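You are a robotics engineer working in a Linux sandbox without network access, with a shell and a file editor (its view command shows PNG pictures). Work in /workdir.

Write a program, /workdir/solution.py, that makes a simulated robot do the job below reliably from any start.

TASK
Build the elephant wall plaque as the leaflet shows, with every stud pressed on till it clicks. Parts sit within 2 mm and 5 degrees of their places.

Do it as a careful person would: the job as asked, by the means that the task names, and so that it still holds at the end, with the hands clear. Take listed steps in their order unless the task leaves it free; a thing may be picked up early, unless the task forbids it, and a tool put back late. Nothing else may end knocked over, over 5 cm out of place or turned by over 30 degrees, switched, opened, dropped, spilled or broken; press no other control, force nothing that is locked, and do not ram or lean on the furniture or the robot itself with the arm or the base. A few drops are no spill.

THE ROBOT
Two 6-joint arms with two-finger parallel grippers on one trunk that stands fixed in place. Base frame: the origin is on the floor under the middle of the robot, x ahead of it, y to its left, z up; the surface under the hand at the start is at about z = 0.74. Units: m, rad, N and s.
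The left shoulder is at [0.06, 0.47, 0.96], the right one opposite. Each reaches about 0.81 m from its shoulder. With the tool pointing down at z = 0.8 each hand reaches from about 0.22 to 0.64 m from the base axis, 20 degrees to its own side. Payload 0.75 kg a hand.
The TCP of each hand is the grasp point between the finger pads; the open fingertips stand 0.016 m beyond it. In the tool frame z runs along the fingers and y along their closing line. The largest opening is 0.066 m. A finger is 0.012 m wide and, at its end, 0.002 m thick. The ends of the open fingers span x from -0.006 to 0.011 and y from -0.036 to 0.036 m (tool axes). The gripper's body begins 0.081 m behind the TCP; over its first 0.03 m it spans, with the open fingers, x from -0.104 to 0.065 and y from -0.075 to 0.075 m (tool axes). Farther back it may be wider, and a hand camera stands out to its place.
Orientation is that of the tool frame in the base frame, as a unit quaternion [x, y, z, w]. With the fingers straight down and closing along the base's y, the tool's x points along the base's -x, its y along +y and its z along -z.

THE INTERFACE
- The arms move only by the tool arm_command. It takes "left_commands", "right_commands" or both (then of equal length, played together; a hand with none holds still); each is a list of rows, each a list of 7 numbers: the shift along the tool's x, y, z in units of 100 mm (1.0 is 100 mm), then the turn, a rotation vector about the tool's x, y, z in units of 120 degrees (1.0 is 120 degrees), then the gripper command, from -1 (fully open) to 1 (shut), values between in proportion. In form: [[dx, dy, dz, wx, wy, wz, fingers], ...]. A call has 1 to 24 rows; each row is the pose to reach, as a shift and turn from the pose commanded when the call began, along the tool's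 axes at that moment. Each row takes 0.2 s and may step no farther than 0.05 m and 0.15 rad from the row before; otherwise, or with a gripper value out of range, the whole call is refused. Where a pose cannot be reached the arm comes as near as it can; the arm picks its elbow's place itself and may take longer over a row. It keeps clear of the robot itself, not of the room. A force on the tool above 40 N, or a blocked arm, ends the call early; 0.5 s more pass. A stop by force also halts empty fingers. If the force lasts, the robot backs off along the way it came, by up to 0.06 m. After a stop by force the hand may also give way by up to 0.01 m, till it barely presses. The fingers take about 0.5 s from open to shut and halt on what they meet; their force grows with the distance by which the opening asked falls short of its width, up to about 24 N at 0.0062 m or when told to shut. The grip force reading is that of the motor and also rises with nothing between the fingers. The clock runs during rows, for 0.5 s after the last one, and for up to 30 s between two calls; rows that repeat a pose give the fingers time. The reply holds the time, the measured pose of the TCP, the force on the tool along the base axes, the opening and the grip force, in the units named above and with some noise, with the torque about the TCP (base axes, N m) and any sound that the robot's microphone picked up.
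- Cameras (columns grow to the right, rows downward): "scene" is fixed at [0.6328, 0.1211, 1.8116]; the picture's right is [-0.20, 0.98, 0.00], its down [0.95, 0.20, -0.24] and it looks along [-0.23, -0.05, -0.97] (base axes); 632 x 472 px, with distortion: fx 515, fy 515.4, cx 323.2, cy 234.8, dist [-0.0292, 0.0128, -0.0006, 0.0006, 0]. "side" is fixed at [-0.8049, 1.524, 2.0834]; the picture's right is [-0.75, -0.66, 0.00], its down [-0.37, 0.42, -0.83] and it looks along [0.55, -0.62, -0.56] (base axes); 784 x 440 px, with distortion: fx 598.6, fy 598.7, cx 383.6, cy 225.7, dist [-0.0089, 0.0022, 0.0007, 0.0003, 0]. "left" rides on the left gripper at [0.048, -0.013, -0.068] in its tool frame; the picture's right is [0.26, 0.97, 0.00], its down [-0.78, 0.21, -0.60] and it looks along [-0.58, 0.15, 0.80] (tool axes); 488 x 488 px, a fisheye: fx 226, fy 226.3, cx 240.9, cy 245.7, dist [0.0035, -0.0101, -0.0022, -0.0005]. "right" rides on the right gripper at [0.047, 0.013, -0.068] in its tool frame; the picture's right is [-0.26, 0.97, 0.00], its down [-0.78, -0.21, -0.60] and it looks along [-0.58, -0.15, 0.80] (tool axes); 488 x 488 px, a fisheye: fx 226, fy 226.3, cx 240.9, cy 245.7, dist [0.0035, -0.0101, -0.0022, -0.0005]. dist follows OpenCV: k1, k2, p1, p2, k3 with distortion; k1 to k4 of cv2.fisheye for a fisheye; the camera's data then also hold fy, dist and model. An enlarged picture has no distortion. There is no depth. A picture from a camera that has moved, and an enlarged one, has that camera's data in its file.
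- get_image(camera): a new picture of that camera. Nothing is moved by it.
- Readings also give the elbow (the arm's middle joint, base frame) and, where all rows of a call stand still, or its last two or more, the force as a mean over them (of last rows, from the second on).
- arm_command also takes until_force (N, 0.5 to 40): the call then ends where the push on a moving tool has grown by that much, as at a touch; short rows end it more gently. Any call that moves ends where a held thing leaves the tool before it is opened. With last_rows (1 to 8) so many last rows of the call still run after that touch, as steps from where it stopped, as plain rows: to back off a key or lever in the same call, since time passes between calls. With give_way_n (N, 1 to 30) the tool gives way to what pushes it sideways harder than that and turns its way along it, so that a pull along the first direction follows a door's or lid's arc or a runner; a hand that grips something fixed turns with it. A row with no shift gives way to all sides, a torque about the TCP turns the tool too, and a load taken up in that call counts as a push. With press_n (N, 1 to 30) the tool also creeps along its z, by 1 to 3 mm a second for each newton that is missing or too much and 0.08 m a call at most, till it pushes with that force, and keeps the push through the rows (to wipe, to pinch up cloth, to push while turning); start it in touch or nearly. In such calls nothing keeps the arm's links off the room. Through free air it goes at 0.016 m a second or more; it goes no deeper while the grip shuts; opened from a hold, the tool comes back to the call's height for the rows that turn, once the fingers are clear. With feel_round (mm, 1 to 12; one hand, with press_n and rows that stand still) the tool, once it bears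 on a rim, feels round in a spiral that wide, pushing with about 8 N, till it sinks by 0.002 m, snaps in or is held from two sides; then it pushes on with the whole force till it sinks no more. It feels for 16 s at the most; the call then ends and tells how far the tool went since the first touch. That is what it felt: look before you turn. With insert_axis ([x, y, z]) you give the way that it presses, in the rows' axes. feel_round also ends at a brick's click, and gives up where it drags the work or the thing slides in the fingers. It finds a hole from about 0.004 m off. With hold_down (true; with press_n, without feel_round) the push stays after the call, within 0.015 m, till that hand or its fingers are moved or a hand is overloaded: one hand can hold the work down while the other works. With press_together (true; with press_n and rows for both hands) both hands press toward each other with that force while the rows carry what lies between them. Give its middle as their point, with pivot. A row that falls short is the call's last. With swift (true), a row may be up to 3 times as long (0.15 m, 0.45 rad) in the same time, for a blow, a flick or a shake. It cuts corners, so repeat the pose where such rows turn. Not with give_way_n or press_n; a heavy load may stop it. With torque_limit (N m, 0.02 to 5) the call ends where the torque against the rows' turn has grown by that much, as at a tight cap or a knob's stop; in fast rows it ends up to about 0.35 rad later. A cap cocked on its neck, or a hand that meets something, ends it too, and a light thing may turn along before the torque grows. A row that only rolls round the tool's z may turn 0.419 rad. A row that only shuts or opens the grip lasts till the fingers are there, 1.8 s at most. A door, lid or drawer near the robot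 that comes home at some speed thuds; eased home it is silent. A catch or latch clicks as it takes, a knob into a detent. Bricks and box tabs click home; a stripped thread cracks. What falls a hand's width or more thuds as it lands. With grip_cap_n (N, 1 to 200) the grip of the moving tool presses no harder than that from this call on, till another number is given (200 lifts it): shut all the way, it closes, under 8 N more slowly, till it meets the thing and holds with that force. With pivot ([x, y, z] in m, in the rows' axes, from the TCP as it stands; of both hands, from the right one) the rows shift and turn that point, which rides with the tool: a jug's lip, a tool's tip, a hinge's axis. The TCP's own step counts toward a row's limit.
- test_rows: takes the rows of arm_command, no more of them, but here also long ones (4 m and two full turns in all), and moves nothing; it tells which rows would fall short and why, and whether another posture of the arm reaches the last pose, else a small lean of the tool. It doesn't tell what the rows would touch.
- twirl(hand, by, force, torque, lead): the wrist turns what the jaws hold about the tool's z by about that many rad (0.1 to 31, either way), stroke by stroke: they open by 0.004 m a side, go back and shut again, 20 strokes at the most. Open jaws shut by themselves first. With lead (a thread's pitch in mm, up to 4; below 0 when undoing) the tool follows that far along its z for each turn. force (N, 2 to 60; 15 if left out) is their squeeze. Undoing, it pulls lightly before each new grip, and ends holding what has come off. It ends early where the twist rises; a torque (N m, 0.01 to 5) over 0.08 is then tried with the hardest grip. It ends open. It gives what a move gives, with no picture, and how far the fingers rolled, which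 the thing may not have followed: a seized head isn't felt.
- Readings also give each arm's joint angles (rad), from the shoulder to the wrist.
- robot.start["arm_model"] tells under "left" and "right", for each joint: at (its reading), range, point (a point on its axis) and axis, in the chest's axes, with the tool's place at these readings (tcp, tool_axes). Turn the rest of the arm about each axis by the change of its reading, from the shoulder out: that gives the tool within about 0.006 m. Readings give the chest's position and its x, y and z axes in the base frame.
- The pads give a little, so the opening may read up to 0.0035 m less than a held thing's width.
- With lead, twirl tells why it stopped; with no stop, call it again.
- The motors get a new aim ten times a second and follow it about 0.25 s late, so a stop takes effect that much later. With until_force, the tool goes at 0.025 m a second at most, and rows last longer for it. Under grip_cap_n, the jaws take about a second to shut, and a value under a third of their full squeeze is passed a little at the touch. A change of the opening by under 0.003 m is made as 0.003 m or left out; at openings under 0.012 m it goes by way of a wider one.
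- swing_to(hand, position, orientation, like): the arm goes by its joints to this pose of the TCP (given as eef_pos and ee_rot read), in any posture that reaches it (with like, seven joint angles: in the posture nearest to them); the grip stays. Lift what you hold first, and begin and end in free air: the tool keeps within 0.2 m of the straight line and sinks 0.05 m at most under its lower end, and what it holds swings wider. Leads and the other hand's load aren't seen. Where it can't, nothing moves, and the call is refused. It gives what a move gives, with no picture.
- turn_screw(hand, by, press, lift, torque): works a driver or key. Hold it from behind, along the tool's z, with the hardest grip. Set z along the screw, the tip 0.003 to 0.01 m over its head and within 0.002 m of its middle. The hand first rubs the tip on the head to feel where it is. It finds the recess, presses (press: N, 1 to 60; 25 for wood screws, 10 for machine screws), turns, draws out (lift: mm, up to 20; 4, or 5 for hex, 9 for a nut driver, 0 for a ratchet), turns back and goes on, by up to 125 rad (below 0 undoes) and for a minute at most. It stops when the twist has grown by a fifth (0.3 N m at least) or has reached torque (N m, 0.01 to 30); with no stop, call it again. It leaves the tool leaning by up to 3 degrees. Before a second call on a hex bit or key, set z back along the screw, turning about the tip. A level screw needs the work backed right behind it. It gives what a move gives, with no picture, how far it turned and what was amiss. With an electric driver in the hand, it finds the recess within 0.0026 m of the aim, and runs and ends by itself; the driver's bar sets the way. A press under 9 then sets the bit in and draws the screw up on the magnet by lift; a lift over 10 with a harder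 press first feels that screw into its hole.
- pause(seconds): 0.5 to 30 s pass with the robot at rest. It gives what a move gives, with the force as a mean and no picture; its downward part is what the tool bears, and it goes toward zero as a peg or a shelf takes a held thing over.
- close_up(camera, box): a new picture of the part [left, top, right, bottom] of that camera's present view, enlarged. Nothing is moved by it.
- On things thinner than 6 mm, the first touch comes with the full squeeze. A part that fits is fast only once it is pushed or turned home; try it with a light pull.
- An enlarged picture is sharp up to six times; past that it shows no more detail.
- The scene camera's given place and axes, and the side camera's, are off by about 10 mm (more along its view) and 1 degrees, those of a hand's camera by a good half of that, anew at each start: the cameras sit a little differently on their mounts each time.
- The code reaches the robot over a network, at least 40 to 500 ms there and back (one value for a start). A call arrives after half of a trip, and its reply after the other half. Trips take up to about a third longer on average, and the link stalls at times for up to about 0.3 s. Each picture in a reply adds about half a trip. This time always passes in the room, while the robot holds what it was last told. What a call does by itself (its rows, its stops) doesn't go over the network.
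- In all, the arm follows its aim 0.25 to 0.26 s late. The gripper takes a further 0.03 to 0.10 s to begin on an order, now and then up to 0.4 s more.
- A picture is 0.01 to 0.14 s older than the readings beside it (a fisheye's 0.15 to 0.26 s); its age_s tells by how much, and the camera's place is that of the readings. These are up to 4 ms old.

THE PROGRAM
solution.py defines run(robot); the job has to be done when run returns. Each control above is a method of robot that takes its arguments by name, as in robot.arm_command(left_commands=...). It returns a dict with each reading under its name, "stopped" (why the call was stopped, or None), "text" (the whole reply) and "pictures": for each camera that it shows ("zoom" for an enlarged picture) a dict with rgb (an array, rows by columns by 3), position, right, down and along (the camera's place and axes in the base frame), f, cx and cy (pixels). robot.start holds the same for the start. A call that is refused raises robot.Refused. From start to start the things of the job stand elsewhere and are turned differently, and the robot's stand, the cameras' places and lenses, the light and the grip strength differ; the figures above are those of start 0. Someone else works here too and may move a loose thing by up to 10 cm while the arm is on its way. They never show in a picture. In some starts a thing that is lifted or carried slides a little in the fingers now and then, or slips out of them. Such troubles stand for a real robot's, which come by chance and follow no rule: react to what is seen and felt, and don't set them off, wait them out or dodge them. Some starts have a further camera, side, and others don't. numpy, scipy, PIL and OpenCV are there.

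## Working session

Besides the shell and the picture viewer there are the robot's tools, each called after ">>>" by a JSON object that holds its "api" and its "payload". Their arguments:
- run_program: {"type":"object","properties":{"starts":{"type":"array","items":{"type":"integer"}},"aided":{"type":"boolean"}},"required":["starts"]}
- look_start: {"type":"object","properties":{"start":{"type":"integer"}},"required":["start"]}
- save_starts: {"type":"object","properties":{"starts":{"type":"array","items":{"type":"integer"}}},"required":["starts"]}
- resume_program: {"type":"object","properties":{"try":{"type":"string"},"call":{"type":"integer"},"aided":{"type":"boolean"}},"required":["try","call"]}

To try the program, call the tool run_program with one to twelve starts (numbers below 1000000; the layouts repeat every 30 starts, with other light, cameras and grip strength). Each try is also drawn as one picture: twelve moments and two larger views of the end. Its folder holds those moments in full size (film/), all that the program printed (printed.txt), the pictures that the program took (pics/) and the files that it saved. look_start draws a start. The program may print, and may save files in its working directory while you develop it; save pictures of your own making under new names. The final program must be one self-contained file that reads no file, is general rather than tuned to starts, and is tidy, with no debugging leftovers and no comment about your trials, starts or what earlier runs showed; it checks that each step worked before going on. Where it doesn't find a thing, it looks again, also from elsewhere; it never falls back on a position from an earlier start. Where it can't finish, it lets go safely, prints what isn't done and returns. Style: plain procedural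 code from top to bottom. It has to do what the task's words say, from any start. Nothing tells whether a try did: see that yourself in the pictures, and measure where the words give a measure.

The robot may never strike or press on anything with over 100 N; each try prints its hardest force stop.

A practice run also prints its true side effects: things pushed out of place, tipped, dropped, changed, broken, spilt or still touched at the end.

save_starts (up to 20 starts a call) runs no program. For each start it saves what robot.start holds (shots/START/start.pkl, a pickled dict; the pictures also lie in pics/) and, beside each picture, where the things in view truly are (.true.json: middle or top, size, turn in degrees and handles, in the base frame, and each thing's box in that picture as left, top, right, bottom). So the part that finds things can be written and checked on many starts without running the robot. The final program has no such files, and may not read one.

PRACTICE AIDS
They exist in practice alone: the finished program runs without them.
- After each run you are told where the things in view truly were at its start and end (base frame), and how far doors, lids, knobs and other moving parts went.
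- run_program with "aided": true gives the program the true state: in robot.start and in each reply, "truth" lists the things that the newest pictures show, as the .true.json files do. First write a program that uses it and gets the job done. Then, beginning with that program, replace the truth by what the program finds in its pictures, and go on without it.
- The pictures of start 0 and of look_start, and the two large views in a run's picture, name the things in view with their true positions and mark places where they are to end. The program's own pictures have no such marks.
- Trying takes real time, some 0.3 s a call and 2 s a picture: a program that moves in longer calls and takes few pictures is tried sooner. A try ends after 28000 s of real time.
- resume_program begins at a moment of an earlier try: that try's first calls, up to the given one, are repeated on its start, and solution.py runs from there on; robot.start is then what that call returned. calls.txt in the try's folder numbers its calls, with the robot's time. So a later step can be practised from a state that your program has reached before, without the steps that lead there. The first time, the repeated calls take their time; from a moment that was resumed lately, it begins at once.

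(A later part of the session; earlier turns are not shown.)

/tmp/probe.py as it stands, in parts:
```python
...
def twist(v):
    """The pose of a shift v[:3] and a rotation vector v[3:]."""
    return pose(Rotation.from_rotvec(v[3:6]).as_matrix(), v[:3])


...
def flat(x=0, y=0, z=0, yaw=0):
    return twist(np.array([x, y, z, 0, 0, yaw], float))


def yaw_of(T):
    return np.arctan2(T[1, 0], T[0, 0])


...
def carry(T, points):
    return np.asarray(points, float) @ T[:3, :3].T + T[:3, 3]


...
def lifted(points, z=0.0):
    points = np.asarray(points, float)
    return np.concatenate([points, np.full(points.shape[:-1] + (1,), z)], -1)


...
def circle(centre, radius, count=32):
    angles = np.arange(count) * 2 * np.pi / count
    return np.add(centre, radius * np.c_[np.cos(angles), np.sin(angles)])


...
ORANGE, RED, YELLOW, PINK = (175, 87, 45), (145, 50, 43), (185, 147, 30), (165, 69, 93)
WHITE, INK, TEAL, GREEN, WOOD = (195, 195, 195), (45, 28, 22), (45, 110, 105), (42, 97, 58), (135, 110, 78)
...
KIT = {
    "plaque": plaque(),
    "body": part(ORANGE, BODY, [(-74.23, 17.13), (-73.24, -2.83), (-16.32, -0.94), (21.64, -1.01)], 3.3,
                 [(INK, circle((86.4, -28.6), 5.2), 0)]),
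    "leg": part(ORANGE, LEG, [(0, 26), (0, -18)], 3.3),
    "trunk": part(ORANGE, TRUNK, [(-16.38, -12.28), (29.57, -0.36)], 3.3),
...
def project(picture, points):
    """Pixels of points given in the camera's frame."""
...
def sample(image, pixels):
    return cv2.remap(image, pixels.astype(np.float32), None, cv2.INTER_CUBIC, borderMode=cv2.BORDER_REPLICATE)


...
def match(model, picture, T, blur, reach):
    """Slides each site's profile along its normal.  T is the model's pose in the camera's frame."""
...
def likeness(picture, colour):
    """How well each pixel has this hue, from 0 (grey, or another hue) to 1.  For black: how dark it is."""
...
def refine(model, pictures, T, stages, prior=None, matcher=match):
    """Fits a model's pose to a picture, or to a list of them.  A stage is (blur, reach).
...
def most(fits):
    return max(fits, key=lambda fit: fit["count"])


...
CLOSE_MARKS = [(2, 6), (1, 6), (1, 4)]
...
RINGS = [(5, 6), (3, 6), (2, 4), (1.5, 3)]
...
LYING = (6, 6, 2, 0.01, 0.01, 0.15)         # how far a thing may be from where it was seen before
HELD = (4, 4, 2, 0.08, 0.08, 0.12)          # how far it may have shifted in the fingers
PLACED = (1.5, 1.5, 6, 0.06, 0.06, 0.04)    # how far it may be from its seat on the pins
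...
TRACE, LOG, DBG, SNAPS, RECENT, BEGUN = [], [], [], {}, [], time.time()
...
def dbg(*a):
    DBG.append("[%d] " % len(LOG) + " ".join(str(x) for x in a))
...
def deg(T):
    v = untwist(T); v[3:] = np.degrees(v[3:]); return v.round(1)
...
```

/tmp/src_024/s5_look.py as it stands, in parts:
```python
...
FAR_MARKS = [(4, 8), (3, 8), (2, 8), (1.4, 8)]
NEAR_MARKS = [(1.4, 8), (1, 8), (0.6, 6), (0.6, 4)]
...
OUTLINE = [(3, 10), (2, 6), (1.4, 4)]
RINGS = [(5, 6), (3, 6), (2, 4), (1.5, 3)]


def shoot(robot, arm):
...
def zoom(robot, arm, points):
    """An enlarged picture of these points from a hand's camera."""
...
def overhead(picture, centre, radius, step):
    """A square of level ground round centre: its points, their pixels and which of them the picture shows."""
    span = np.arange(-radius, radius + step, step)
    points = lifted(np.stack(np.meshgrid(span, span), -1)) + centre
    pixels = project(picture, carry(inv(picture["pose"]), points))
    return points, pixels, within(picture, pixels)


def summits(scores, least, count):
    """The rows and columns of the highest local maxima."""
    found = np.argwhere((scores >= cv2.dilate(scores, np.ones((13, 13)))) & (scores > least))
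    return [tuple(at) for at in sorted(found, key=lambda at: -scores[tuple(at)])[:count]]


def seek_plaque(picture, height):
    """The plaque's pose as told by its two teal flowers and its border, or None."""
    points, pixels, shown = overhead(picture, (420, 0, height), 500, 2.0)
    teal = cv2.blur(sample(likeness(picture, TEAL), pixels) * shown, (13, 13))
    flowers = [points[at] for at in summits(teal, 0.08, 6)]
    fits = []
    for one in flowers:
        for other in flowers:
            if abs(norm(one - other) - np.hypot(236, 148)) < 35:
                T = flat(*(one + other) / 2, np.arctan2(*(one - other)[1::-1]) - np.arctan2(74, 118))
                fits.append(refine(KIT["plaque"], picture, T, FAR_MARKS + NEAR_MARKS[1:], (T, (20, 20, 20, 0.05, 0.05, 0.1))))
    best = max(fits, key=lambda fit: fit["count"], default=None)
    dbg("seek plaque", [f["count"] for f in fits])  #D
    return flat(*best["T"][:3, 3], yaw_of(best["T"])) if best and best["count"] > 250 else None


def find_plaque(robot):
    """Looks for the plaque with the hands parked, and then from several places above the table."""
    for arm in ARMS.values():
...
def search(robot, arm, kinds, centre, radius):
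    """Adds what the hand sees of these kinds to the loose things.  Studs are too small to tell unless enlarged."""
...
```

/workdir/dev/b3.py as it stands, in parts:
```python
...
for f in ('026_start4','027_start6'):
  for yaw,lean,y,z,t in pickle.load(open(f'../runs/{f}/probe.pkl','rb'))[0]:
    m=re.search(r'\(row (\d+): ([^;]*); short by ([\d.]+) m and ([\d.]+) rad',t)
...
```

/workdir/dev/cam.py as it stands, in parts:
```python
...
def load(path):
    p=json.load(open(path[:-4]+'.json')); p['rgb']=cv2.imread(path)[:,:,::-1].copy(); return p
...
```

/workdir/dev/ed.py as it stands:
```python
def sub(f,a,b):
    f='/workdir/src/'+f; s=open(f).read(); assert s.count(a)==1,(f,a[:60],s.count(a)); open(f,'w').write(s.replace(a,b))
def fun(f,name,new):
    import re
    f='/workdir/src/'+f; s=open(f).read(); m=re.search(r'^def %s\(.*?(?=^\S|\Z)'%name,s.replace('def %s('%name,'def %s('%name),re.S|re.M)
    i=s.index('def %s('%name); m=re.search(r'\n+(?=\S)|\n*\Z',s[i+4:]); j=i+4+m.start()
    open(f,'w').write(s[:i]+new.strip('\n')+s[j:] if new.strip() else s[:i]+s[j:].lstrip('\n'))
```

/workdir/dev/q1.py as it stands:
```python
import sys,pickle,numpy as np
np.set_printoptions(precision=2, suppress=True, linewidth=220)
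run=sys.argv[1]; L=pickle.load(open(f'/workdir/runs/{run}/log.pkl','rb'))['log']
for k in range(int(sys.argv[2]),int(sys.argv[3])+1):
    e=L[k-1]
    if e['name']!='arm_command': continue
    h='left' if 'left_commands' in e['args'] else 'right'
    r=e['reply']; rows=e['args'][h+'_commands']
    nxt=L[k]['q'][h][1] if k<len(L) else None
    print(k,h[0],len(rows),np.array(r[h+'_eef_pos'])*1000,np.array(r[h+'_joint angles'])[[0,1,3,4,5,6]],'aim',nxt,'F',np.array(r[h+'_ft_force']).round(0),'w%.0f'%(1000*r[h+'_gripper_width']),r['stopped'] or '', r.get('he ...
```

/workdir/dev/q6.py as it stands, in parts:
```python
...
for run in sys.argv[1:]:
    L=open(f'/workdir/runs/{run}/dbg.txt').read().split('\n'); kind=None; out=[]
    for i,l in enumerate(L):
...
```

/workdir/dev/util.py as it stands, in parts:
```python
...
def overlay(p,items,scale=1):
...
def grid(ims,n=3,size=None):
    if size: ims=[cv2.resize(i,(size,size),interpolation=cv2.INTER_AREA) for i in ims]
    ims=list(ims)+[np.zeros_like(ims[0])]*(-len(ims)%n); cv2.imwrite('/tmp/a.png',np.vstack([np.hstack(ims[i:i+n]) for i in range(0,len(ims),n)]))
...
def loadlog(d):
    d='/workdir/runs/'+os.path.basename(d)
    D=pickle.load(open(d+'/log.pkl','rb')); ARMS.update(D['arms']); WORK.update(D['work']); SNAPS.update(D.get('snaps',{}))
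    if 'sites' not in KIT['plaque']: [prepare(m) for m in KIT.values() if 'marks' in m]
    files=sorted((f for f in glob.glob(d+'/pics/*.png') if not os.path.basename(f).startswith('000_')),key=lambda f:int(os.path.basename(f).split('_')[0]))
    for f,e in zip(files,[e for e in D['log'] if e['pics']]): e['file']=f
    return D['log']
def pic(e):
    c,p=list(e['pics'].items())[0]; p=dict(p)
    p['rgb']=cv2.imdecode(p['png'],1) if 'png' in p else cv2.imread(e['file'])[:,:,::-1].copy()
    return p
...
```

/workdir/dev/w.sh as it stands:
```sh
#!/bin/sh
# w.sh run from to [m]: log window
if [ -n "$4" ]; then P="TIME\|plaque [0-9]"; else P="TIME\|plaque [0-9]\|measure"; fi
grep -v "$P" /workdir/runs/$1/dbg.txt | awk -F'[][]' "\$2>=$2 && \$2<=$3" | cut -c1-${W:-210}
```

```bash
cd /workdir/dev && grep -H "TROUBLE" ../runs/02[1-4]_*/dbg.txt | grep -v "went astray\|no mirror\|no hand can\|isn't to be seen" | sed 's/..\/runs\///; s/\/dbg.txt//' | cut -c1-120 | head -60; grep -H HEARD ../runs/02[1-4]_*/dbg.txt | grep -v snap | sed 's/..\/runs\///; s/\/dbg.txt//'| head -20
```

```text
021_start0:[94] TROUBLE the left arm met something on its way
021_start0:[104] TROUBLE the body isn't where it was
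021_start0:[790] TROUBLE the yellow stud doesn't sit at its place
021_start0:[798] TROUBLE the yellow stud isn't where it was
021_start0:[957] TROUBLE the yellow stud doesn't sit at its place
021_start0:[1139] TROUBLE the yellow stud doesn't sit at its place
021_start13:[774] TROUBLE the yellow stud sits too badly in the fingers
021_start13:[993] TROUBLE the yellow stud doesn't sit at its place
021_start13:[1069] TROUBLE the yellow stud doesn't go on its pins
021_start13:[1309] TROUBLE the yellow stud doesn't sit at its place
021_start13:[1444] TROUBLE the yellow stud doesn't sit at its place
021_start13:[1587] TROUBLE the yellow stud doesn't sit at its place
021_start13:[1723] TROUBLE the yellow stud doesn't sit at its place
021_start13:[1855] TROUBLE the yellow stud doesn't sit at its place
021_start13:[1998] TROUBLE the yellow stud doesn't sit at its place
021_start2:[207] TROUBLE the fingers don't get down beside the leg
021_start2:[599] TROUBLE the yellow stud doesn't go on its pins
021_start2:[816] TROUBLE the yellow stud doesn't sit at its place
021_start2:[1054] TROUBLE the mirror stud has slipped
021_start2:[1150] TROUBLE the mirror stud isn't where it was
021_start2:[1177] TROUBLE the fingers have missed the mirror stud
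021_start2:[1189] TROUBLE the mirror stud isn't where it was
021_start2:[1342] TROUBLE the mirror stud doesn't sit at its place
022_start0:[285] TROUBLE the mirror stud sits too badly in the fingers
023_start1:[513] TROUBLE the trunk sits too badly in the fingers
023_start1:[685] TROUBLE the left arm met something on its way
023_start1:[698] TROUBLE the fingers don't get down beside the ear
023_start13:[616] TROUBLE the howdah doesn't go on its pins
023_start13:[948] TROUBLE the yellow stud isn't where it was
023_start3:[498] TROUBLE the ear isn't where it was
023_start3:[516] TROUBLE the fingers don't get down beside the ear
023_start5:[355] TROUBLE the fingers have missed the howdah
023_start5:[377] TROUBLE the fingers have missed the howdah
023_start5:[598] TROUBLE the cloth doesn't sit at its place
023_start5:[632] TROUBLE row 1 steps farther than a row can; nothing moved
023_start5:[662] TROUBLE row 1 steps farther than a row can; nothing moved
023_start5:[692] TROUBLE row 1 steps farther than a row can; nothing moved
023_start5:[723] TROUBLE row 1 steps farther than a row can; nothing moved
023_start5:[754] TROUBLE row 1 steps farther than a row can; nothing moved
023_start5:[785] TROUBLE row 1 steps farther than a row can; nothing moved
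023_start5:[817] TROUBLE row 1 steps farther than a row can; nothing moved
023_start5:[849] TROUBLE row 1 steps farther than a row can; nothing moved
023_start5:[854] TROUBLE row 1 steps farther than a row can; nothing moved
023_start5:[857] TROUBLE row 1 steps farther than a row can; nothing moved
023_start5:[890] TROUBLE row 1 steps farther than a row can; nothing moved
023_start5:[926] TROUBLE row 1 steps farther than a row can; nothing moved
024_start16:[787] TROUBLE a tray's rim is in the way beside the yellow stud
024_start16:[1156] TROUBLE the mirror stud doesn't sit at its place
024_start17:[291] TROUBLE the leg doesn't sit at its place
024_start17:[1123] TROUBLE the mirror stud isn't where it was
024_start4:[355] TROUBLE the fingers don't get down beside the leg
024_start5:[265] TROUBLE the leg doesn't sit at its place
024_start5:[427] TROUBLE the leg doesn't sit at its place
024_start6:[401] TROUBLE the howdah has slipped
024_start6:[999] TROUBLE the mirror stud isn't where it was
024_start6:[1420] TROUBLE the black stud isn't where it was
024_start7:[586] TROUBLE the cloth has slipped
024_start8:[306] TROUBLE the fingers don't get down beside the leg
024_start8:[401] TROUBLE the fingers don't get down beside the leg
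024_start8:[418] TROUBLE the fingers don't get down beside the leg
```

```bash
cd /workdir/dev && W=170 sh w.sh 023_start1 668 700; python q1.py 023_start1 676 686 | cut -c1-50,130-260; python - <<'E'
import pickle
for run,k in (('023_start1',685),('021_start0',94)):
    L=pickle.load(open(f'/workdir/runs/{run}/log.pkl','rb'))['log']; e=L[k-1]; h=[x for x in e['args']][0]
    print(run,e['reply']['stopped'],len(e['args'][h]), e['reply'][h[:-9]+'_eef_pos'], L[k-2]['reply'].get(h[:-9]+'_eef_pos'), e['reply']['clock'], L[k-2]['reply'].get('clock'))
E
```

```text
[670] PLAN ear left 0.7 -17.0 final at [3. 0.] -176
[680] sink s385 17.0/1.1/3 11.3/0.6/4 5.5/0.7/4 0.2/0.8/2
[681] picked ear left 0.2 width 54.3/54.8
[685] TROUBLE the left arm met something on its way
[690] look round [330.87 195.17 762.07] ear0.77 yel0.80 yel0.77 yel0.76 yel0.67 mir0.65 mir0.65 mir0.65 mir0.49 mir0.46 bla0.87
[690] PLAN ear left 0.7 -17.0 final at [3. 1.] -174
[698] sink s375 19.5/1.7/4 13.0/2.6/6 12.4/2.8/9
[698] TROUBLE the fingers don't get down beside the ear
678 l 2 [343.3 220.9 784. ] [ 0.85  0.46  1.96 -0.
679 l 2 [343.2 220.9 778.2] [ 0.85  0.48  1.96 -0.
680 l 2 [343.3 220.9 772.9] [ 0.85  0.49  1.96 -0.
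681 l 3 [343.2 222.1 772.7] [ 0.85  0.49  1.96 -0.
682 l 5 [342.5 223.  800. ] [ 0.85  0.42  1.96 -0.
685 l 24 [349.3 209.9 831.2] [ 0.83  0.45  1.77 -0topped in row 7 (left hand): the held thing left the tool; the commanded pose is now the measured one 
686 l 2 [349.3 209.2 831.5] [ 0.83  0.45  1.77 -0.
023_start1 stopped in row 7 (left hand): the held thing left the tool; the commanded pose is now the measured one 24 [0.3493, 0.2099, 0.8312] None 997.2 None
021_start0 stopped in row 8 (left hand): the held thing left the tool; the commanded pose is now the measured one 24 [0.3237, 0.3807, 0.8311] None 194.6 None
```

```bash
cd /workdir/dev && cat > n1.py <<'E'
from util import *
import re
# collect measure cases: (run, call, kind, zooms, T, logged)
def cases(run,pred=lambda kind,share:True):
    L=loadlog(run)
    for l in open(f'/workdir/runs/{run}/dbg.txt'):
        m=re.match(r'\[(\d+)\] measure (.*) outline .* lines (\d+) ([\d.]+) \[(.*)\]',l)
        if m and pred(m.group(2),float(m.group(4))):
            k=int(m.group(1)); zs=[]; j=k-1
            while L[j]['name']=='close_up': zs.insert(0,L[j]); j-=1
            zs=zs[-2:]; kind=m.group(2); d=np.array(m.group(5).split(),float); d[3:]=np.radians(d[3:])
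            Z=[pic(e) for e in zs]; T=Z[-1]['fit'][1]['T']@inv(twist(d))
            yield k,kind,Z,T,(int(m.group(3)),float(m.group(4)),np.array(m.group(5).split(),float)),L[j]
if __name__=='__main__':
  for run in sys.argv[1:]:
    for k,kind,Z,T,log,e in cases(run,lambda kind,s:'stud' not in kind and s<0.78):
        model=KIT[kind]; prior=(T,np.array(HELD)); fits=[]
        for name,start,st in [('fine',T,CLOSE_MARKS[1:])]+[('%s'%str(v),T@flat(*v),CLOSE_MARKS[1:]) for v in [(2,0,0),(-2,0,0),(0,2,0),(0,-2,0),(0,0,2),(0,0,-2)]]+[('wide',T,[(4,8),(3,6)]+CLOSE_MARKS)]:
            f=refine(model,Z,start,st,prior); fits.append((f['count'],name,f))
        b=max(fits,key=lambda x:x[0])
        if b[0]>log[0]*1.05 or log[1]<0.5: print(run[4:],k,kind,log[0],log[1],log[2],'->',b[1],'%.2f'%b[2]['share'],deg(inv(T)@b[2]['T']),[f[0] for f in fits])
E
time python n1.py 024_start5 024_start17 024_start7 024_start8 024_start6 | cut -c1-200
```

```text
start5 202 leg 166 0.73 [-0.2 -0.1  1.2  2.4 -2.1 -0.2] -> fine 0.83 [-0.3 -0.1 -0.2  0.4  1.   0.1] [188, 36, 40, 136, 182, 165, 188, 165]
start5 216 leg 155 0.72 [-0.  -0.3  1.4  3.2 -3.8 -0.2] -> (0, 0, -2) 0.83 [-0.1 -0.2 -0.2  0.7  1.   0.1] [177, 25, 32, 134, 176, 155, 178, 153]
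start5 228 leg 164 0.73 [-0.1 -0.2  0.9  3.7  0.3  0. ] -> fine 0.79 [-0.1 -0.2 -0.1  0.5  1.4  0.1] [178, 36, 39, 131, 173, 166, 178, 167]
start5 242 leg 164 0.73 [-0.1 -0.2  1.2  3.3 -2.7 -0.2] -> fine 0.79 [-0.1 -0.2 -0.2  0.8  1.7  0. ] [179, 33, 42, 130, 172, 162, 179, 161]
start5 254 leg 143 0.69 [-0.  -0.3  1.1  3.9  0.4 -0.1] -> (0, 0, -2) 0.84 [-0.1 -0.2 -0.1  0.5  0.5  0. ] [172, 22, 25, 129, 170, 143, 173, 147]
start5 275 leg 88 0.39 [ 1.7 -5.6  2.7 -0.1 -0.1 -0.3] -> wide 0.43 [ 0.4 -1.8  7.3  5.6 -3.5  0.8] [36, 61, 8, 37, 48, 41, 35, 98]
start5 362 leg 164 0.73 [ 0.1  0.   0.6  2.2 -0.8 -0.6] -> fine 0.80 [ 0.  -0.1 -0.2  0.2  0.5 -0.4] [181, 54, 44, 132, 159, 165, 181, 164]
start5 376 leg 165 0.73 [ 0.3 -0.4  0.9  3.9  0.5 -0.4] -> fine 0.81 [ 0.2 -0.3 -0.3  0.6  0.5 -0.3] [182, 34, 42, 135, 142, 167, 182, 164]
start5 402 leg 165 0.73 [ 0.1 -0.4  1.2  3.2  3.9 -0.1] -> fine 0.78 [ 0.1 -0.4 -0.2  0.5  0.1 -0.3] [177, 39, 44, 132, 127, 165, 177, 166]
start5 413 leg 165 0.73 [ 0.1 -0.4  1.2  3.3  3.8 -0.1] -> fine 0.79 [ 0.1 -0.4 -0.2  0.6  0.1 -0.3] [178, 37, 40, 134, 131, 167, 177, 167]
start5 437 leg 88 0.39 [ 1.1 -4.2  2.  -0.1 -0.1 -0.3] -> (2, 0, 0) 0.27 [ 1.5 -0.2  0.2 -1.1 -1.  -1. ] [59, 62, 21, 47, 61, 58, 46, 26]
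start5 513 leg 174 0.77 [ 0.1  0.1  1.1 -8.3  0.1  0.6] -> (0, 0, 2) 0.96 [ 0.1  0.2  1.4 -8.6 -0.5  0.7] [211, 24, 13, 110, 209, 217, 126, 215]
start17 223 leg 161 0.71 [-0.2  0.   0.4  2.  -1.  -0. ] -> fine 0.80 [-0.3 -0.1 -0.4  0.3  0.9  0.2] [181, 50, 41, 130, 177, 161, 181, 161]
start17 237 leg 137 0.7 [-0.2 -0.3  1.8  2.3  5.4  0.5] -> (0, -2, 0) 0.87 [-0.2 -0.3  0.2  0.3  0.8  0.2] [167, 18, 19, 132, 169, 140, 166, 136]
start17 251 leg 161 0.71 [-0.2 -0.2  1.4  2.3  4.1  0.5] -> fine 0.80 [-0.1 -0.2 -0.2  0.6 -0.4  0.2] [181, 39, 35, 132, 161, 159, 181, 161]
start17 263 leg 161 0.71 [-0.1 -0.2  1.5  2.2  4.1  0.5] -> fine 0.80 [-0.  -0.2 -0.3  0.7 -0.6  0.2] [181, 36, 38, 131, 178, 160, 181, 161]
start17 301 leg 91 0.4 [ 0.7 -3.7  2.4 -0.1 -0.  -0.2] -> (0, 0, 2) 0.44 [-0.6  0.9  9.1  4.1 -2.3  0.4] [56, 52, 23, 45, 74, 100, 44, 98]
start7 586 cloth 88 0.13 [ 0.4 -2.5  1.5  0.1 -4.2 -6.2] -> wide 0.24 [ 0.1 -3.4  1.3  3.5 -7.7 -5.7] [57, 62, 54, 54, 72, 62, 71, 163]
start7 591 cloth 78 0.11 [-1.7  1.4  0.3  9.4  0.5  3.4] -> wide 0.27 [-0.6 -6.1  2.6  3.  -7.4 -5.6] [73, 57, 58, 50, 64, 62, 60, 184]
start8 748 cloth 253 0.37 [ 0.3  0.1  0.5 -0.2  1.   0.9] -> wide 0.82 [ 0.1  1.7  0.1  0.4 -0.4  0.9] [252, 113, 113, 559, 188, 197, 281, 561]
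start8 753 cloth 236 0.35 [-0.3  0.  -0.2  0.5 -1.2  0. ] -> (0, 2, 0) 0.81 [-0.3  1.6 -0.6  0.5 -1.3  0. ] [239, 103, 76, 552, 194, 177, 186, 552]
start6 401 howdah 33 0.07 [ 0.1  2.  -1.8  5.4  5.   1.2] -> (0, 2, 0) 0.12 [ 1.1  1.8 -1.1 -1.9  1.8 -1.1] [24, 18, 21, 52, 27, 19, 25, 41]
real	0m3.486s
user	0m3.790s
sys	0m0.206s
```

```bash
cd /workdir/dev && cat > n2.py <<'E'
from n1 import *
ims=[]
for k,kind,Z,T,log,e in cases('024_start16',lambda kind,s:s<0.6):
    if k not in (1155,1156): continue
    model=KIT[kind]; prior=(T,np.array((3,3,6,0.3,0.3,1e-4))); fits=[]
    for spot in np.vstack([circle((0, 0), radius, max(1, 6 * radius)) for radius in range(5)]):
        for tilt in [(0,0)]+list(circle((0,0),0.25,6)):
            f=refine(model,Z,T@twist(np.r_[spot,0,tilt,0]),RINGS,prior,match_rings); fits.append(f)
    fits.sort(key=lambda f:-f['count'])
    print(k,[(f['count'],deg(inv(T)@f['T']).tolist()) for f in fits[:4]])
    ims+= [cv2.resize(overlay(Z[0],[]),(400,400)),cv2.resize(overlay(Z[0],[(model,fits[0])]),(400,400))]
grid(ims[:2],2)
E
python n2.py
```

```text
1155 [(153, [-4.0, -1.1, 1.7, 8.5, -23.8, 0.0]), (151, [-4.0, -1.1, 1.7, 8.5, -23.8, 0.0]), (151, [-4.0, -1.1, 1.7, 8.5, -23.8, 0.1]), (149, [-4.0, -1.1, 1.7, 8.5, -23.8, 0.0])]
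1156 [(193, [-0.5, -0.9, -1.0, 9.6, -24.7, 0.1]), (187, [-0.3, -0.5, -1.4, 7.5, -23.5, -0.0]), (178, [-0.4, -0.7, -0.3, 3.4, -22.7, 0.2]), (162, [-0.4, -0.8, -1.9, 6.6, -19.9, 0.1])]
```

View /tmp/a.png

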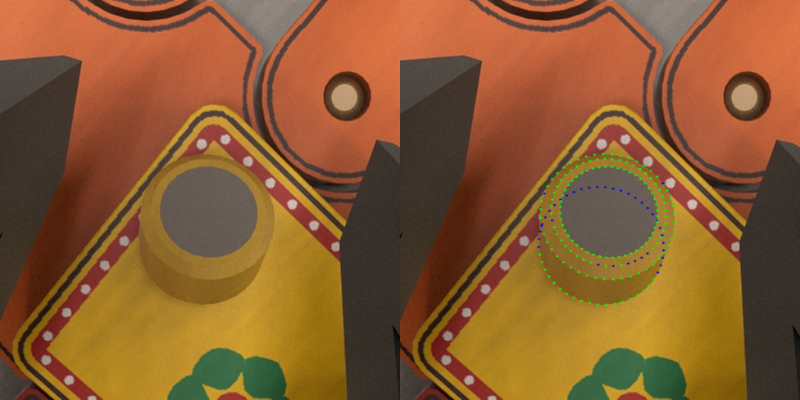

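```bash
cd /workdir/dev && cat > e_.py <<'E'
from ed import *
fun('s5_look.py','measure','''
def fit_closely(model, zooms, T, spread, rough):
    """Fits a thing's marks or rings.  A poor fit is tried from other starts, and at last with the thing askew."""
    matcher, stages = (match, CLOSE_MARKS) if "marks" in model else (match_rings, RINGS)
    turns = np.array([1, 1, 1, 1, 1, 1 if "marks" in model else 1e-3])
    starts = [(rough, stages)]
    if "marks" in model:
        starts += [(T, stages[1:]), (T, [(4, 8), (3, 6)] + stages)]
    fit = most(refine(model, zooms, *start, (T, turns * spread), matcher) for start in starts)
    for spot in np.vstack([circle((0, 0), radius, 6 * radius) for radius in ([2] if "marks" in model else [1, 2, 3, 4])]):
        if fit["share"] < 0.78:
            fit = most([fit, refine(model, zooms, T @ flat(*spot), stages, (T, turns * spread), matcher)])
    askew, prior = fit, (T, turns * ASKEW)
    for scatter in np.random.default_rng(0).normal(size=(25 if "marks" in model else 120, 6)):
        if askew["share"] < 0.7:
            start = T @ twist(scatter * prior[1] * np.repeat([0.4, 0.8], 3))
            if "marks" in model:
                start = refine(model, zooms, start, [(8, 10), (5, 8), (3, 6)], prior, match_outline)["T"]
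            askew = most([askew, refine(model, zooms, start, stages, prior, matcher)])
    return askew if askew["count"] > 1.25 * fit["count"] and askew["share"] > 0.62 else fit


def measure(robot, arm, picture, kind, T, spread):
    """Fits a thing near the pose T in a picture and then in enlargements.  Returns its pose, or None."""
    model = KIT[kind]
    prior = (T, np.r_[spread[:5], 1e-4] if "radius" in model else spread)
    fit = refine(model, picture, T, OUTLINE, prior, match_outline)
    rims = carry(fit["T"] if fit["share"] > 0.4 else T, model["rims"].reshape(-1, 3))
    pixels = project(picture, carry(inv(picture["pose"]), rims))
    aside = norm(pixels - 243, axis=1)
    rims, pixels = (points[aside < max(165, aside.min() + 50)] for points in (rims, pixels))
    along = pixels[:, np.ptp(pixels, axis=0).argmax()]
    halves = along > (along.min() + along.max()) / 2
    zooms = [zoom(robot, arm, points) for points in ([rims[halves], rims[~halves]] if np.ptp(along) > 200 else [rims])]
    fit = most(refine(model, zooms, start, [(6, 8), (3, 6), (2, 4)], prior, match_outline) for start in (T, fit["T"]))
    dbg("measure", kind, "outline", fit["count"], "%.2f" % fit["share"], deg(inv(T) @ fit["T"]))  #D
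    zooms[-1]["asked"] = (kind, T, spread, fit["T"], len(zooms))  #D
    fit = fit_closely(model, zooms, T, np.array(spread), fit["T"])
    DBG[-1] += " lines %d %.2f %s" % (fit["count"], fit["share"], deg(inv(T) @ fit["T"]))  #D
    for z in zooms: z["fit"] = (kind, dict(fit, good=fit.get("good", []) if len(zooms) == 1 else []))  #D
    sure = fit["share"] > (0.35 if "marks" in model else 0.55) and fit["count"] > 0.25 * len(model["sites"])
    return fit["T"] if sure else None
''')
sub('s5_look.py','RINGS = [(5, 6), (3, 6), (2, 4), (1.5, 3)]\n','RINGS = [(5, 6), (3, 6), (2, 4), (1.5, 3)]\nASKEW = np.array([6, 6, 6, 0.25, 0.25, 0.15])       # how far off a thing may be after a mishap\n')
E
python e_.py; cat > n3.py <<'E'
from n1 import *
import collections
for run in sys.argv[1:]:
    txt=open(f'/workdir/runs/{run}/dbg.txt').read().split('\n'); t0=time.time(); n=0
    ctx={}; state='L'
    for l in txt:
        m=re.match(r'\[(\d+)\] (\w+)',l)
        if not m: continue
        if m.group(2)=='PLAN': state='L'
        if m.group(2)=='picked': state='H'
        if m.group(2)=='measure':
            o=re.search(r'outline \d+ [\d.]+ \[(.*?)\]',l); ctx[int(m.group(1))]=(state,np.array(o.group(1).split(),float))
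    L=loadlog(run)
    for k,kind,Z,T,log,e in cases(run,lambda kind,s:s<0.8):
        st,o=ctx[k]; o[3:]=np.radians(o[3:])
        h=e['args'].get('camera'); w=[x['reply'].get(h+'_gripper_width') for x in L[:k] if h+'_gripper_width' in x['reply']][-1]
        g=[x['args'][h+'_commands'][-1][-1] for x in L[:k] if h+'_commands' in x['args']][-1]
        spread=LYING if st=='L' else HELD if g>0.99 else PLACED
        f=fit_closely(KIT[kind],Z,T,np.array(spread),T@twist(o)); d=deg(inv(T)@f['T']); n+=1
        if np.abs(d-log[2])[:3].max()>1.0 or np.abs(d-log[2])[3:].max()>4 or f['share']<0.55: print(run[4:],k,kind[:6],'L' if spread is LYING else 'H' if spread is HELD else 'P',log[0],log[1],log[2],'->',f['count'],'%.2f'%f['share'],d)
    print(run,n,'%.0fs'%(time.time()-t0))
E
(python n3.py 024_start5 024_start16 024_start7 > /tmp/o1 &  python n3.py 024_start8 024_start6 023_start13 > /tmp/o2; wait); cat /tmp/o1 /tmp/o2 | cut -c1-170
```

```text
start5 202 leg P 166 0.73 [-0.2 -0.1  1.2  2.4 -2.1 -0.2] -> 188 0.83 [-0.3 -0.1 -0.1  0.4  0.9  0.1]
start5 216 leg P 155 0.72 [-0.  -0.3  1.4  3.2 -3.8 -0.2] -> 177 0.83 [-0.1 -0.2 -0.2  0.6  0.8  0.1]
start5 242 leg P 164 0.73 [-0.1 -0.2  1.2  3.3 -2.7 -0.2] -> 179 0.79 [-0.1 -0.2 -0.2  0.7  1.3  0. ]
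start5 254 leg P 143 0.69 [-0.  -0.3  1.1  3.9  0.4 -0.1] -> 172 0.83 [-0.1 -0.2 -0.1  0.5  0.5  0. ]
start5 275 leg L 88 0.39 [ 1.7 -5.6  2.7 -0.1 -0.1 -0.3] -> 172 0.76 [ 0.3 -3.9  7.9  3.8 -2.1  0.5]
start5 376 leg P 165 0.73 [ 0.3 -0.4  0.9  3.9  0.5 -0.4] -> 182 0.81 [ 0.2 -0.3 -0.3  0.6  0.4 -0.3]
start5 389 leg P 166 0.73 [ 0.2 -0.3  1.1  3.3  3.6 -0.1] -> 173 0.77 [ 0.2 -0.3 -0.2  0.5 -0.1 -0.3]
start5 402 leg P 165 0.73 [ 0.1 -0.4  1.2  3.2  3.9 -0.1] -> 178 0.79 [ 0.1 -0.4 -0.2  0.5  0.  -0.3]
start5 413 leg P 165 0.73 [ 0.1 -0.4  1.2  3.3  3.8 -0.1] -> 178 0.79 [ 0.1 -0.4 -0.2  0.6  0.1 -0.3]
start5 437 leg L 88 0.39 [ 1.1 -4.2  2.  -0.1 -0.1 -0.3] -> 172 0.76 [-0.1 -3.5  7.1  4.4 -4.6  0.3]
024_start5 15 2s
start16 1155 mirror P 76 0.53 [-3.6 -0.9 -0.2 -0.2  1.1  0. ] -> 74 0.51 [-3.6 -0.9 -0.1 -0.2  1.   0. ]
start16 1156 mirror P 77 0.53 [-0.6 -0.6 -0.8  0.7  0.3  0. ] -> 118 0.41 [-0.1 -0.4 -4.3  0.3 -1.1  0. ]
024_start16 7 3s
start7 586 cloth H 88 0.13 [ 0.4 -2.5  1.5  0.1 -4.2 -6.2] -> 552 0.81 [-0.6 -2.1  5.8 23.4 -1.1  1.8]
start7 591 cloth H 78 0.11 [-1.7  1.4  0.3  9.4  0.5  3.4] -> 184 0.27 [-0.6 -6.1  2.6  3.  -7.4 -5.6]
024_start7 18 4s
start8 378 leg P 177 0.78 [ 0.2  0.   1.4 -2.9  0.4 -0.8] -> 210 0.93 [ 0.4 -0.1  0.2  0.1  0.5 -0.2]
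start8 748 cloth H 253 0.37 [ 0.3  0.1  0.5 -0.2  1.   0.9] -> 561 0.82 [ 0.1  1.7  0.1  0.4 -0.4  0.9]
start8 753 cloth H 236 0.35 [-0.3  0.  -0.2  0.5 -1.2  0. ] -> 552 0.81 [-0.3  1.6 -0.6  0.5 -1.3  0. ]
start8 925 yellow L 30 0.19 [-1.6  4.7  0.7 -0.1 -0.   0. ] -> 29 0.18 [-1.6  4.7  0.8 -0.1 -0.   0. ]
024_start8 7 2s
start6 401 howdah H 33 0.07 [ 0.1  2.  -1.8  5.4  5.   1.2] -> 416 0.92 [-0.   4.  -7.9 -7.1 -1.  -0.2]
start6 999 mirror L 33 0.2 [ 3.5  1.5  0.6 -0.  -0.   0. ] -> 31 0.19 [ 4.3  0.6 -0.8 -0.   0.  -0. ]
start6 1420 black  L 36 0.32 [-1.4 -2.4 -0.8 -0.  -0.  -0. ] -> 36 0.31 [-3.5  1.8  0.5  0.   0.  -0. ]
024_start6 6 2s
start13 948 yellow L 0 0.0 [ 0.2 -0.  -0.  -0.  -0.   0. ] -> 0 0.00 [ 0.1 -0.  -0.  -0.  -0.   0. ]
023_start13 6 1s
```

```bash
cd /workdir/dev && cat > n4.py <<'E'
from n1 import *
for run,ks in (('024_start16',(1155,)),('024_start7',(586,591)),('024_start6',(401,))):
  for k,kind,Z,T,log,e in cases(run,lambda kind,s:s<0.6):
    if k not in ks: continue
    model=KIT[kind]; marks='marks' in model; prior=(T,ASKEW*[1,1,1,1,1,1 if marks else 1e-3]); N=60 if marks else 200
    for name,sc,pre in (('a',(.4,.8),0),('b',(.3,1.),0),('c',(.3,1.),1),('d',(.3,1.),2)):
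        t0=time.time(); out=[]
        for s in np.random.default_rng(0).normal(size=(N,6)):
            st=T@flat(z=-model['thick'])@twist(s*prior[1]*np.repeat(sc,3))@flat(z=model['thick'])
            if marks:
                if pre!=1: st=refine(model,Z,st,[(8,10),(5,8),(3,6)],prior,match_outline)['T']
                f=refine(model,Z,st,([(8,8),(5,8),(3,8)] if pre else [])+CLOSE_MARKS,prior)
            else: f=refine(model,Z,st,[[],[(8,8)],[(8,12),(6,8)]][pre]+RINGS,prior,match_rings)
            out.append(f)
        b=most(out); print(k,name,'%.1fs'%(time.time()-t0),b['count'],'%.2f'%b['share'],deg(inv(T)@b['T']),'hits %.2f'%np.mean([f['count']>0.92*b['count'] for f in out]))
E
python n4.py
```

```text
1155 a 0.7s 154 0.94 [ -4.   -1.1   1.7   8.5 -23.8  -0. ] hits 0.01
1155 b 0.7s 153 0.94 [ -4.   -1.1   1.7   8.5 -23.8   0. ] hits 0.01
1155 c 0.9s 153 0.94 [ -4.   -1.1   1.7   8.5 -23.8   0. ] hits 0.04
1155 d 1.2s 153 0.94 [ -4.   -1.1   1.7   8.5 -23.8   0. ] hits 0.06
586 a 0.6s 258 0.38 [-2.7  1.1  3.1 23.3 -1.1  1.8] hits 0.02
586 b 0.6s 138 0.20 [-0.7  3.3 -0.2 16.9  2.   4.6] hits 0.13
586 c 0.9s 555 0.81 [-0.6 -2.1  5.8 23.4 -1.1  1.8] hits 0.12
586 d 1.0s 551 0.81 [-0.6 -2.1  5.8 23.4 -1.1  1.8] hits 0.43
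591 a 0.6s 134 0.20 [-2.5  1.4  0.7 17.5 -4.3 -1. ] hits 0.20
591 b 0.6s 135 0.20 [-2.   2.8 -0.7 16.6 -4.5 -1.2] hits 0.20
591 c 0.9s 560 0.82 [-0.6 -2.5  5.4 23.2 -1.   1.8] hits 0.27
591 d 1.1s 559 0.82 [-0.6 -2.5  5.4 23.2 -1.   1.8] hits 0.50
401 a 0.4s 416 0.92 [-0.   4.  -7.9 -7.1 -1.  -0.2] hits 0.53
401 b 0.4s 416 0.92 [-0.   4.  -7.9 -7.1 -1.  -0.2] hits 0.47
401 c 0.7s 416 0.92 [-0.   4.  -7.9 -7.1 -1.  -0.2] hits 0.53
401 d 0.8s 416 0.92 [-0.   4.  -7.9 -7.1 -1.  -0.2] hits 0.92
```

```bash
cd /workdir/dev && W=260 sh w.sh 024_start7 555 587 m | grep -v outline; W=260 sh w.sh 024_start6 375 402 m| grep -v outline;  W=260 sh w.sh 024_start8 725 750 m| grep -v outline; grep -h "wriggle" ../runs/02[34]*/dbg.txt | cut -c1-50 | paste - - - | head -20
```

```text
[555] CHECK trunk [0.46 0.47] [0.33 0.09]
[555] PLAN cloth left 6.0 29.999999999999996 final at [-0. -9.] -90
[568] sink s556 18.3/2.8/3 18.4/4.9/4 12.0/4.0/2 7.4/1.1/1 5.3/1.3/3 0.9/0.7/2 -0.5/0.5/2
[569] picked cloth left -0.5 width 59.5/59.3
[579] lined up [-0.2  1.5 23.7  0.2  0.2 -0.2]
[581] sink s447 23.7/1.6/2 20.1/0.5/2 16.4/0.7/9
[582] wriggle [-0.63  3.75 -5.17] 5.8
[583] sink s448 11.3/3.2/6 11.0/3.2/8
[586] TROUBLE the cloth has slipped
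[381] sink s529 16.1/1.0/3 11.1/2.6/3 7.3/4.8/3 5.0/3.6/2 3.0/2.1/2 0.3/1.7/3
[384] PLAN howdah left 0.4 -9.0 final at [  0. -15.] 90
[397] sink s499 17.2/0.3/2 13.3/1.6/4 12.3/1.0/3 6.9/0.6/3 -0.5/0.9/3
[398] picked howdah left -0.5 width 44.8/45.6
[401] TROUBLE the howdah has slipped
[729] CHECK trunk [0.32 0.53] [0.39 0.38]
[729] PLAN cloth left 1.1 -25.0 final at [-11.  -0.] 0
[744] sink s522 18.3/2.0/2 13.9/2.9/3 14.1/3.7/3 12.0/3.1/1 9.9/1.1/1 9.5/1.8/0 7.1/0.7/-0 2.5/2.0/3 -2.1/3.2/4
[745] picked cloth left -2.1 width 42.7/43.7
[453] wriggle [-0.22  3.81 -6.29] 4.2	[581] wriggle [-2.46  1.24 -1.36] 3.4	[714] wriggle [-2.28 -1.06 -3.46] 6.4
[1376] wriggle [-1.17  1.92 -3.53] 5.8	[1012] wriggle [-1.95 -1.65 -2.24] 5.5	[1360] wriggle [-0.05  3.03 -4.1 ] 8.0
[562] wriggle [-2.91  1.82 -4.47] 1.8	[922] wriggle [ 0.52 -3.87 -3.72] 5.9	[1285] wriggle [-0.43  0.99 -3.03] 3.6
[582] wriggle [-0.63  3.75 -5.17] 5.8	[801] wriggle [-1.9   4.48 -8.4 ] 0.5	
```

```bash
cd /workdir/dev && python - <<'E'
import glob,re
for f in sorted(glob.glob('../runs/02[34]*/dbg.txt')):
    L=[l for l in open(f) if not re.search('TIME|measure|plaque \d',l)]
    for i,l in enumerate(L):
        if 'PLAN' in l: kind=' '.join(l.split()[2:7])
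        if 'wriggle' in l: print(f[8:19],kind,'|',' '.join(L[i-1].split()[-3:]),'|',l.strip(),'|',' '.join(L[i+1].split()[2:])[:70],'|',' '.join(L[i+2].split()[1:])[:50])
E
```

```text
024_start16 howdah left 2.7 -25.0 final | 15.6/0.8/6 15.5/1.0/8 14.8/1.1/12 | [453] wriggle [-0.22  3.81 -6.29] 4.2 | s551 8.5/2.8/4 8.2/2.9/3 7.7/2.8/3 2.0/2.7/4 1.0/2.7/7 1.0/2.6/8 0.9/2 | CHECK howdah [0.19 0.19] [0.19 0.53]
024_start16 head left 1.3 -17.0 final | 27.6/1.6/6 27.5/1.7/8 27.0/2.0/10 | [581] wriggle [-2.46  1.24 -1.36] 3.4 | s494 25.7/0.9/3 25.5/0.8/6 19.7/1.1/4 19.5/1.1/4 19.2/1.0/4 18.9/1.1/4 | CHECK head [0.28 0.38 0.31] [0.11 0.23 0.3 ]
024_start16 yellow stud right 1.3 -25.0 | 3.9/0.6/5 3.7/0.6/7 3.5/0.8/10 | [714] wriggle [-2.28 -1.06 -3.46] 6.4 | s546 0.1/1.7/6 | CHECK yellow stud [1.6] [0.64]
024_start17 black stud left 0.4 -9.0 | 3.7/0.4/3 3.4/0.3/7 3.2/0.3/10 | [1376] wriggle [-1.17  1.92 -3.53] 5.8 | s489 -0.3/2.0/6 | CHECK black stud [1.16] [0.25]
024_start5/ yellow stud right 1.6 -25.0 | 4.0/0.2/2 3.7/0.3/4 2.8/0.9/9 | [1012] wriggle [-1.95 -1.65 -2.24] 5.5 | s537 0.6/1.7/6 | CHECK yellow stud [1.45] [0.35]
024_start5/ mirror stud left 0.8 -17.0 | 3.2/1.0/7 3.1/1.0/8 3.0/1.2/10 | [1360] wriggle [-0.05  3.03 -4.1 ] 8.0 | s480 -1.1/2.1/8 | CHECK mirror stud [0.84] [0.39]
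024_start6/ head left 0.8 0.0 final | 27.7/2.0/4 27.5/2.1/6 26.5/1.6/10 | [562] wriggle [-2.91  1.82 -4.47] 1.8 | s455 22.1/1.8/2 22.0/1.8/2 21.0/1.8/3 20.5/1.9/2 19.8/2.1/2 19.6/2.0/2 | CHECK head [0.04 0.18 0.1 ] [0.2 0.2 0.17]
024_start6/ yellow stud right 0.8 -25.0 | 3.8/0.7/8 3.8/0.8/8 3.1/1.7/10 | [922] wriggle [ 0.52 -3.87 -3.72] 5.9 | s495 -0.7/2.2/6 | CHECK yellow stud [1.61] [0.56]
024_start6/ mirror stud left 0.1 -9.0 | 6.5/0.5/2 4.0/0.6/5 3.6/0.5/9 | [1285] wriggle [-0.43  0.99 -3.03] 3.6 | s491 0.6/1.0/4 | CHECK mirror stud [1.18] [0.25]
024_start7/ cloth left 6.0 29.999999999999996 final | 23.7/1.6/2 20.1/0.5/2 16.4/0.7/9 | [582] wriggle [-0.63  3.75 -5.17] 5.8 | s448 11.3/3.2/6 11.0/3.2/8 | TROUBLE the cloth has slipped
024_start8/ cloth left 0.6 -17.0 final | 16.8/0.9/3 15.6/0.7/7 15.2/0.6/11 | [801] wriggle [-1.9   4.48 -8.4 ] 0.5 | s506 6.9/4.4/0 4.2/4.4/4 -0.7/4.2/6 | CHECK cloth [-0.04 -0.14] [0.28 0.52]<stdin>:3: SyntaxWarning: invalid escape sequence '\d'
```

```bash
cd /workdir/dev && cat > e_.py <<'E'
from ed import *
sub('s5_look.py','''    askew, prior = fit, (T, turns * ASKEW)
    for scatter in np.random.default_rng(0).normal(size=(25 if "marks" in model else 120, 6)):
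        if askew["share"] < 0.7:
            start = T @ twist(scatter * prior[1] * np.repeat([0.4, 0.8], 3))
            if "marks" in model:
                start = refine(model, zooms, start, [(8, 10), (5, 8), (3, 6)], prior, match_outline)["T"]
            askew = most([askew, refine(model, zooms, start, stages, prior, matcher)])
''','''    askew, prior, foot = fit, (T, turns * ASKEW), flat(z=-model["thick"])
    for scatter in np.random.default_rng(0).normal(size=(16 if "marks" in model else 100, 6)):
        if askew["share"] < 0.7 or (askew is not fit and askew["share"] < 0.8):
            start = T @ foot @ twist(scatter * prior[1] * np.repeat([0.3, 1], 3)) @ inv(foot)
            if "marks" in model:
                start = refine(model, zooms, start, [(8, 10), (5, 8), (3, 6)], prior, match_outline)["T"]
            askew = most([askew, refine(model, zooms, start, [(8, 12), (6, 8), (3, 8)][:2 + ("marks" in model)] + stages, prior, matcher)])
''')
fun('s5_look.py','seek_plaque','''
def seek_plaque(picture, height):
    """The plaque's pose as told by a teal flower and the red border, or None."""
    points, pixels, shown = overhead(picture, (420, 0, height), 500, 2.0)
    teal, red = (sample(likeness(picture, colour), pixels) * shown for colour in (TEAL, RED))
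    teal, red = cv2.blur(teal, (13, 13)), cv2.blur(red, (9, 9)) - cv2.blur(red, (21, 21))
    border, fits = lifted(np.vstack([KIT["plaque"]["dots"][0], (-118, -74)])), []
    for at in summits(teal, 0.08, 6):
        poses = [flat(*points[at], yaw) @ flat(-118, -74) for yaw in np.radians(np.arange(0, 360, 1.5))]
        spots = np.array([carry(T, border) - points[0, 0] for T in poses])[..., :2] / 2
        scores = np.clip(sample(red, spots[:, :-1]), 0, 0.05).mean(1) + 0.1 * sample(teal, spots[:, -1:])[:, 0]
        for k, _ in summits(scores[:, None], 0, 3):
            prior = (poses[k], (20, 20, 20, 0.05, 0.05, 0.1))
            fits.append(refine(KIT["plaque"], picture, poses[k], FAR_MARKS + NEAR_MARKS[1:], prior))
    best = max(fits, key=lambda fit: fit["count"], default=None)
    dbg("seek plaque", sorted(f["count"] for f in fits)[::-1][:6])  #D
    return flat(*best["T"][:3, 3], yaw_of(best["T"])) if best and best["count"] > 250 else None
''')
E
python e_.py; cat > n5.py <<'E'
from util import *
import re
for run in sorted(glob.glob('../runs/02[34]*')):
    L=loadlog(run); n=0
    for l in open(run+'/dbg.txt'):
        m=re.match(r'\[(\d+)\] seek plaque (.*)',l)
        if m and n<4:
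            n+=1; e=L[int(m.group(1))-1]; p=pic(e); t0=time.time(); T=seek_plaque(p,753 if e['plaque'] is None else e['plaque'][2,3])
            print(run[8:],m.group(1),m.group(2),'->',DBG[-1][16:],None if T is None else deg(T)[[0,1,2,5]],'%.1fs'%(time.time()-t0))
E
python n5.py
```

```text
023_start1 4 [887, 750] -> [887, 750, 212, 178, 96, 81] [375.4 108.3 761.9 106.3] 0.2s
023_start1 65 [737, 859] -> [859, 737, 219, 197, 100, 95] [436.2 132.2 761.7 106.8] 0.2s
023_start13 4 [703, 842] -> [842, 703, 237, 198, 123, 116] [473.1 137.8 756.6 -77.2] 0.2s
023_start13 101 [] -> [679, 93, 84] [435.7 136.2 756.3 -77.1] 0.1s
023_start3 4 [713, 782] -> [782, 713, 223, 175, 83, 73] [398.9  73.  754.6 -89.7] 0.2s
023_start5 4 [641, 782] -> [782, 641, 641, 229, 224, 143] [478.5 117.9 741.3 -73.5] 0.2s
023_start5 105 [] -> [705, 100, 75] [440.4 115.6 741.  -73.1] 0.1s
024_start16 4 [] -> [547, 265, 206] [483.4  47.7 749.  171.8] 0.1s
024_start16 7 [] -> [655, 160, 129] [497.8  27.9 734.4 171. ] 0.1s
024_start16 10 [778, 914] -> [914, 914, 778, 342, 79, 76] [485.6  40.8 749.9  -8.3] 0.2s
024_start16 109 [757, 616] -> [757, 757, 616, 114, 103, 70] [449.7  36.9 749.7  -7.7] 0.2s
024_start17 4 [731, 868] -> [868, 731, 291, 184, 155, 148] [476.   63.3 750.  -81.2] 0.2s
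024_start17 112 [] -> [690, 114, 96] [439.   62.2 749.6 -83.2] 0.1s
024_start18 4 [758, 861, 39, 94, 43, 86] -> [861, 758, 284, 212, 185, 178] [480.2  55.3 753.   92.1] 0.5s
024_start18 79 [] -> [543, 156, 140, 139, 137, 135] [439.7  91.5 752.8 -87.8] 0.3s
024_start18 82 [] -> [489, 318, 314, 169, 166, 158] [439.9  91.8 752.8 -87.9] 0.5s
024_start18 85 [] -> [545, 185, 183, 181, 164, 156] [439.8  91.6 752.8 -87.8] 0.3s
024_start4 4 [736, 878] -> [878, 736, 267, 254, 117, 111] [470.9 110.4 749.9 -80.6] 0.2s
024_start4 108 [659, 612] -> [659, 612, 174, 113, 78, 74] [431.3 107.9 749.7 -83.5] 0.2s
024_start5 4 [643, 782] -> [782, 643, 643, 232, 212, 137] [478.5 117.9 741.3 -73.5] 0.2s
024_start5 103 [] -> [701, 95, 82] [441.7 116.7 741.1 -74.5] 0.1s
024_start6 4 [854, 740] -> [854, 740, 359, 111, 93, 68] [ 372.   137.   750.7 -108.3] 0.2s
024_start7 4 [851, 713] -> [851, 713, 713, 205, 173, 119] [460.5 122.3 745.6 174.3] 0.2s
024_start7 99 [588, 687] -> [687, 588, 588, 119, 114, 87] [425.3 119.  745.7 173.4] 0.2s
024_start8 4 [790, 928] -> [928, 790, 270, 203, 121, 92] [429.9  97.3 753.6 -86.3] 0.2s
```

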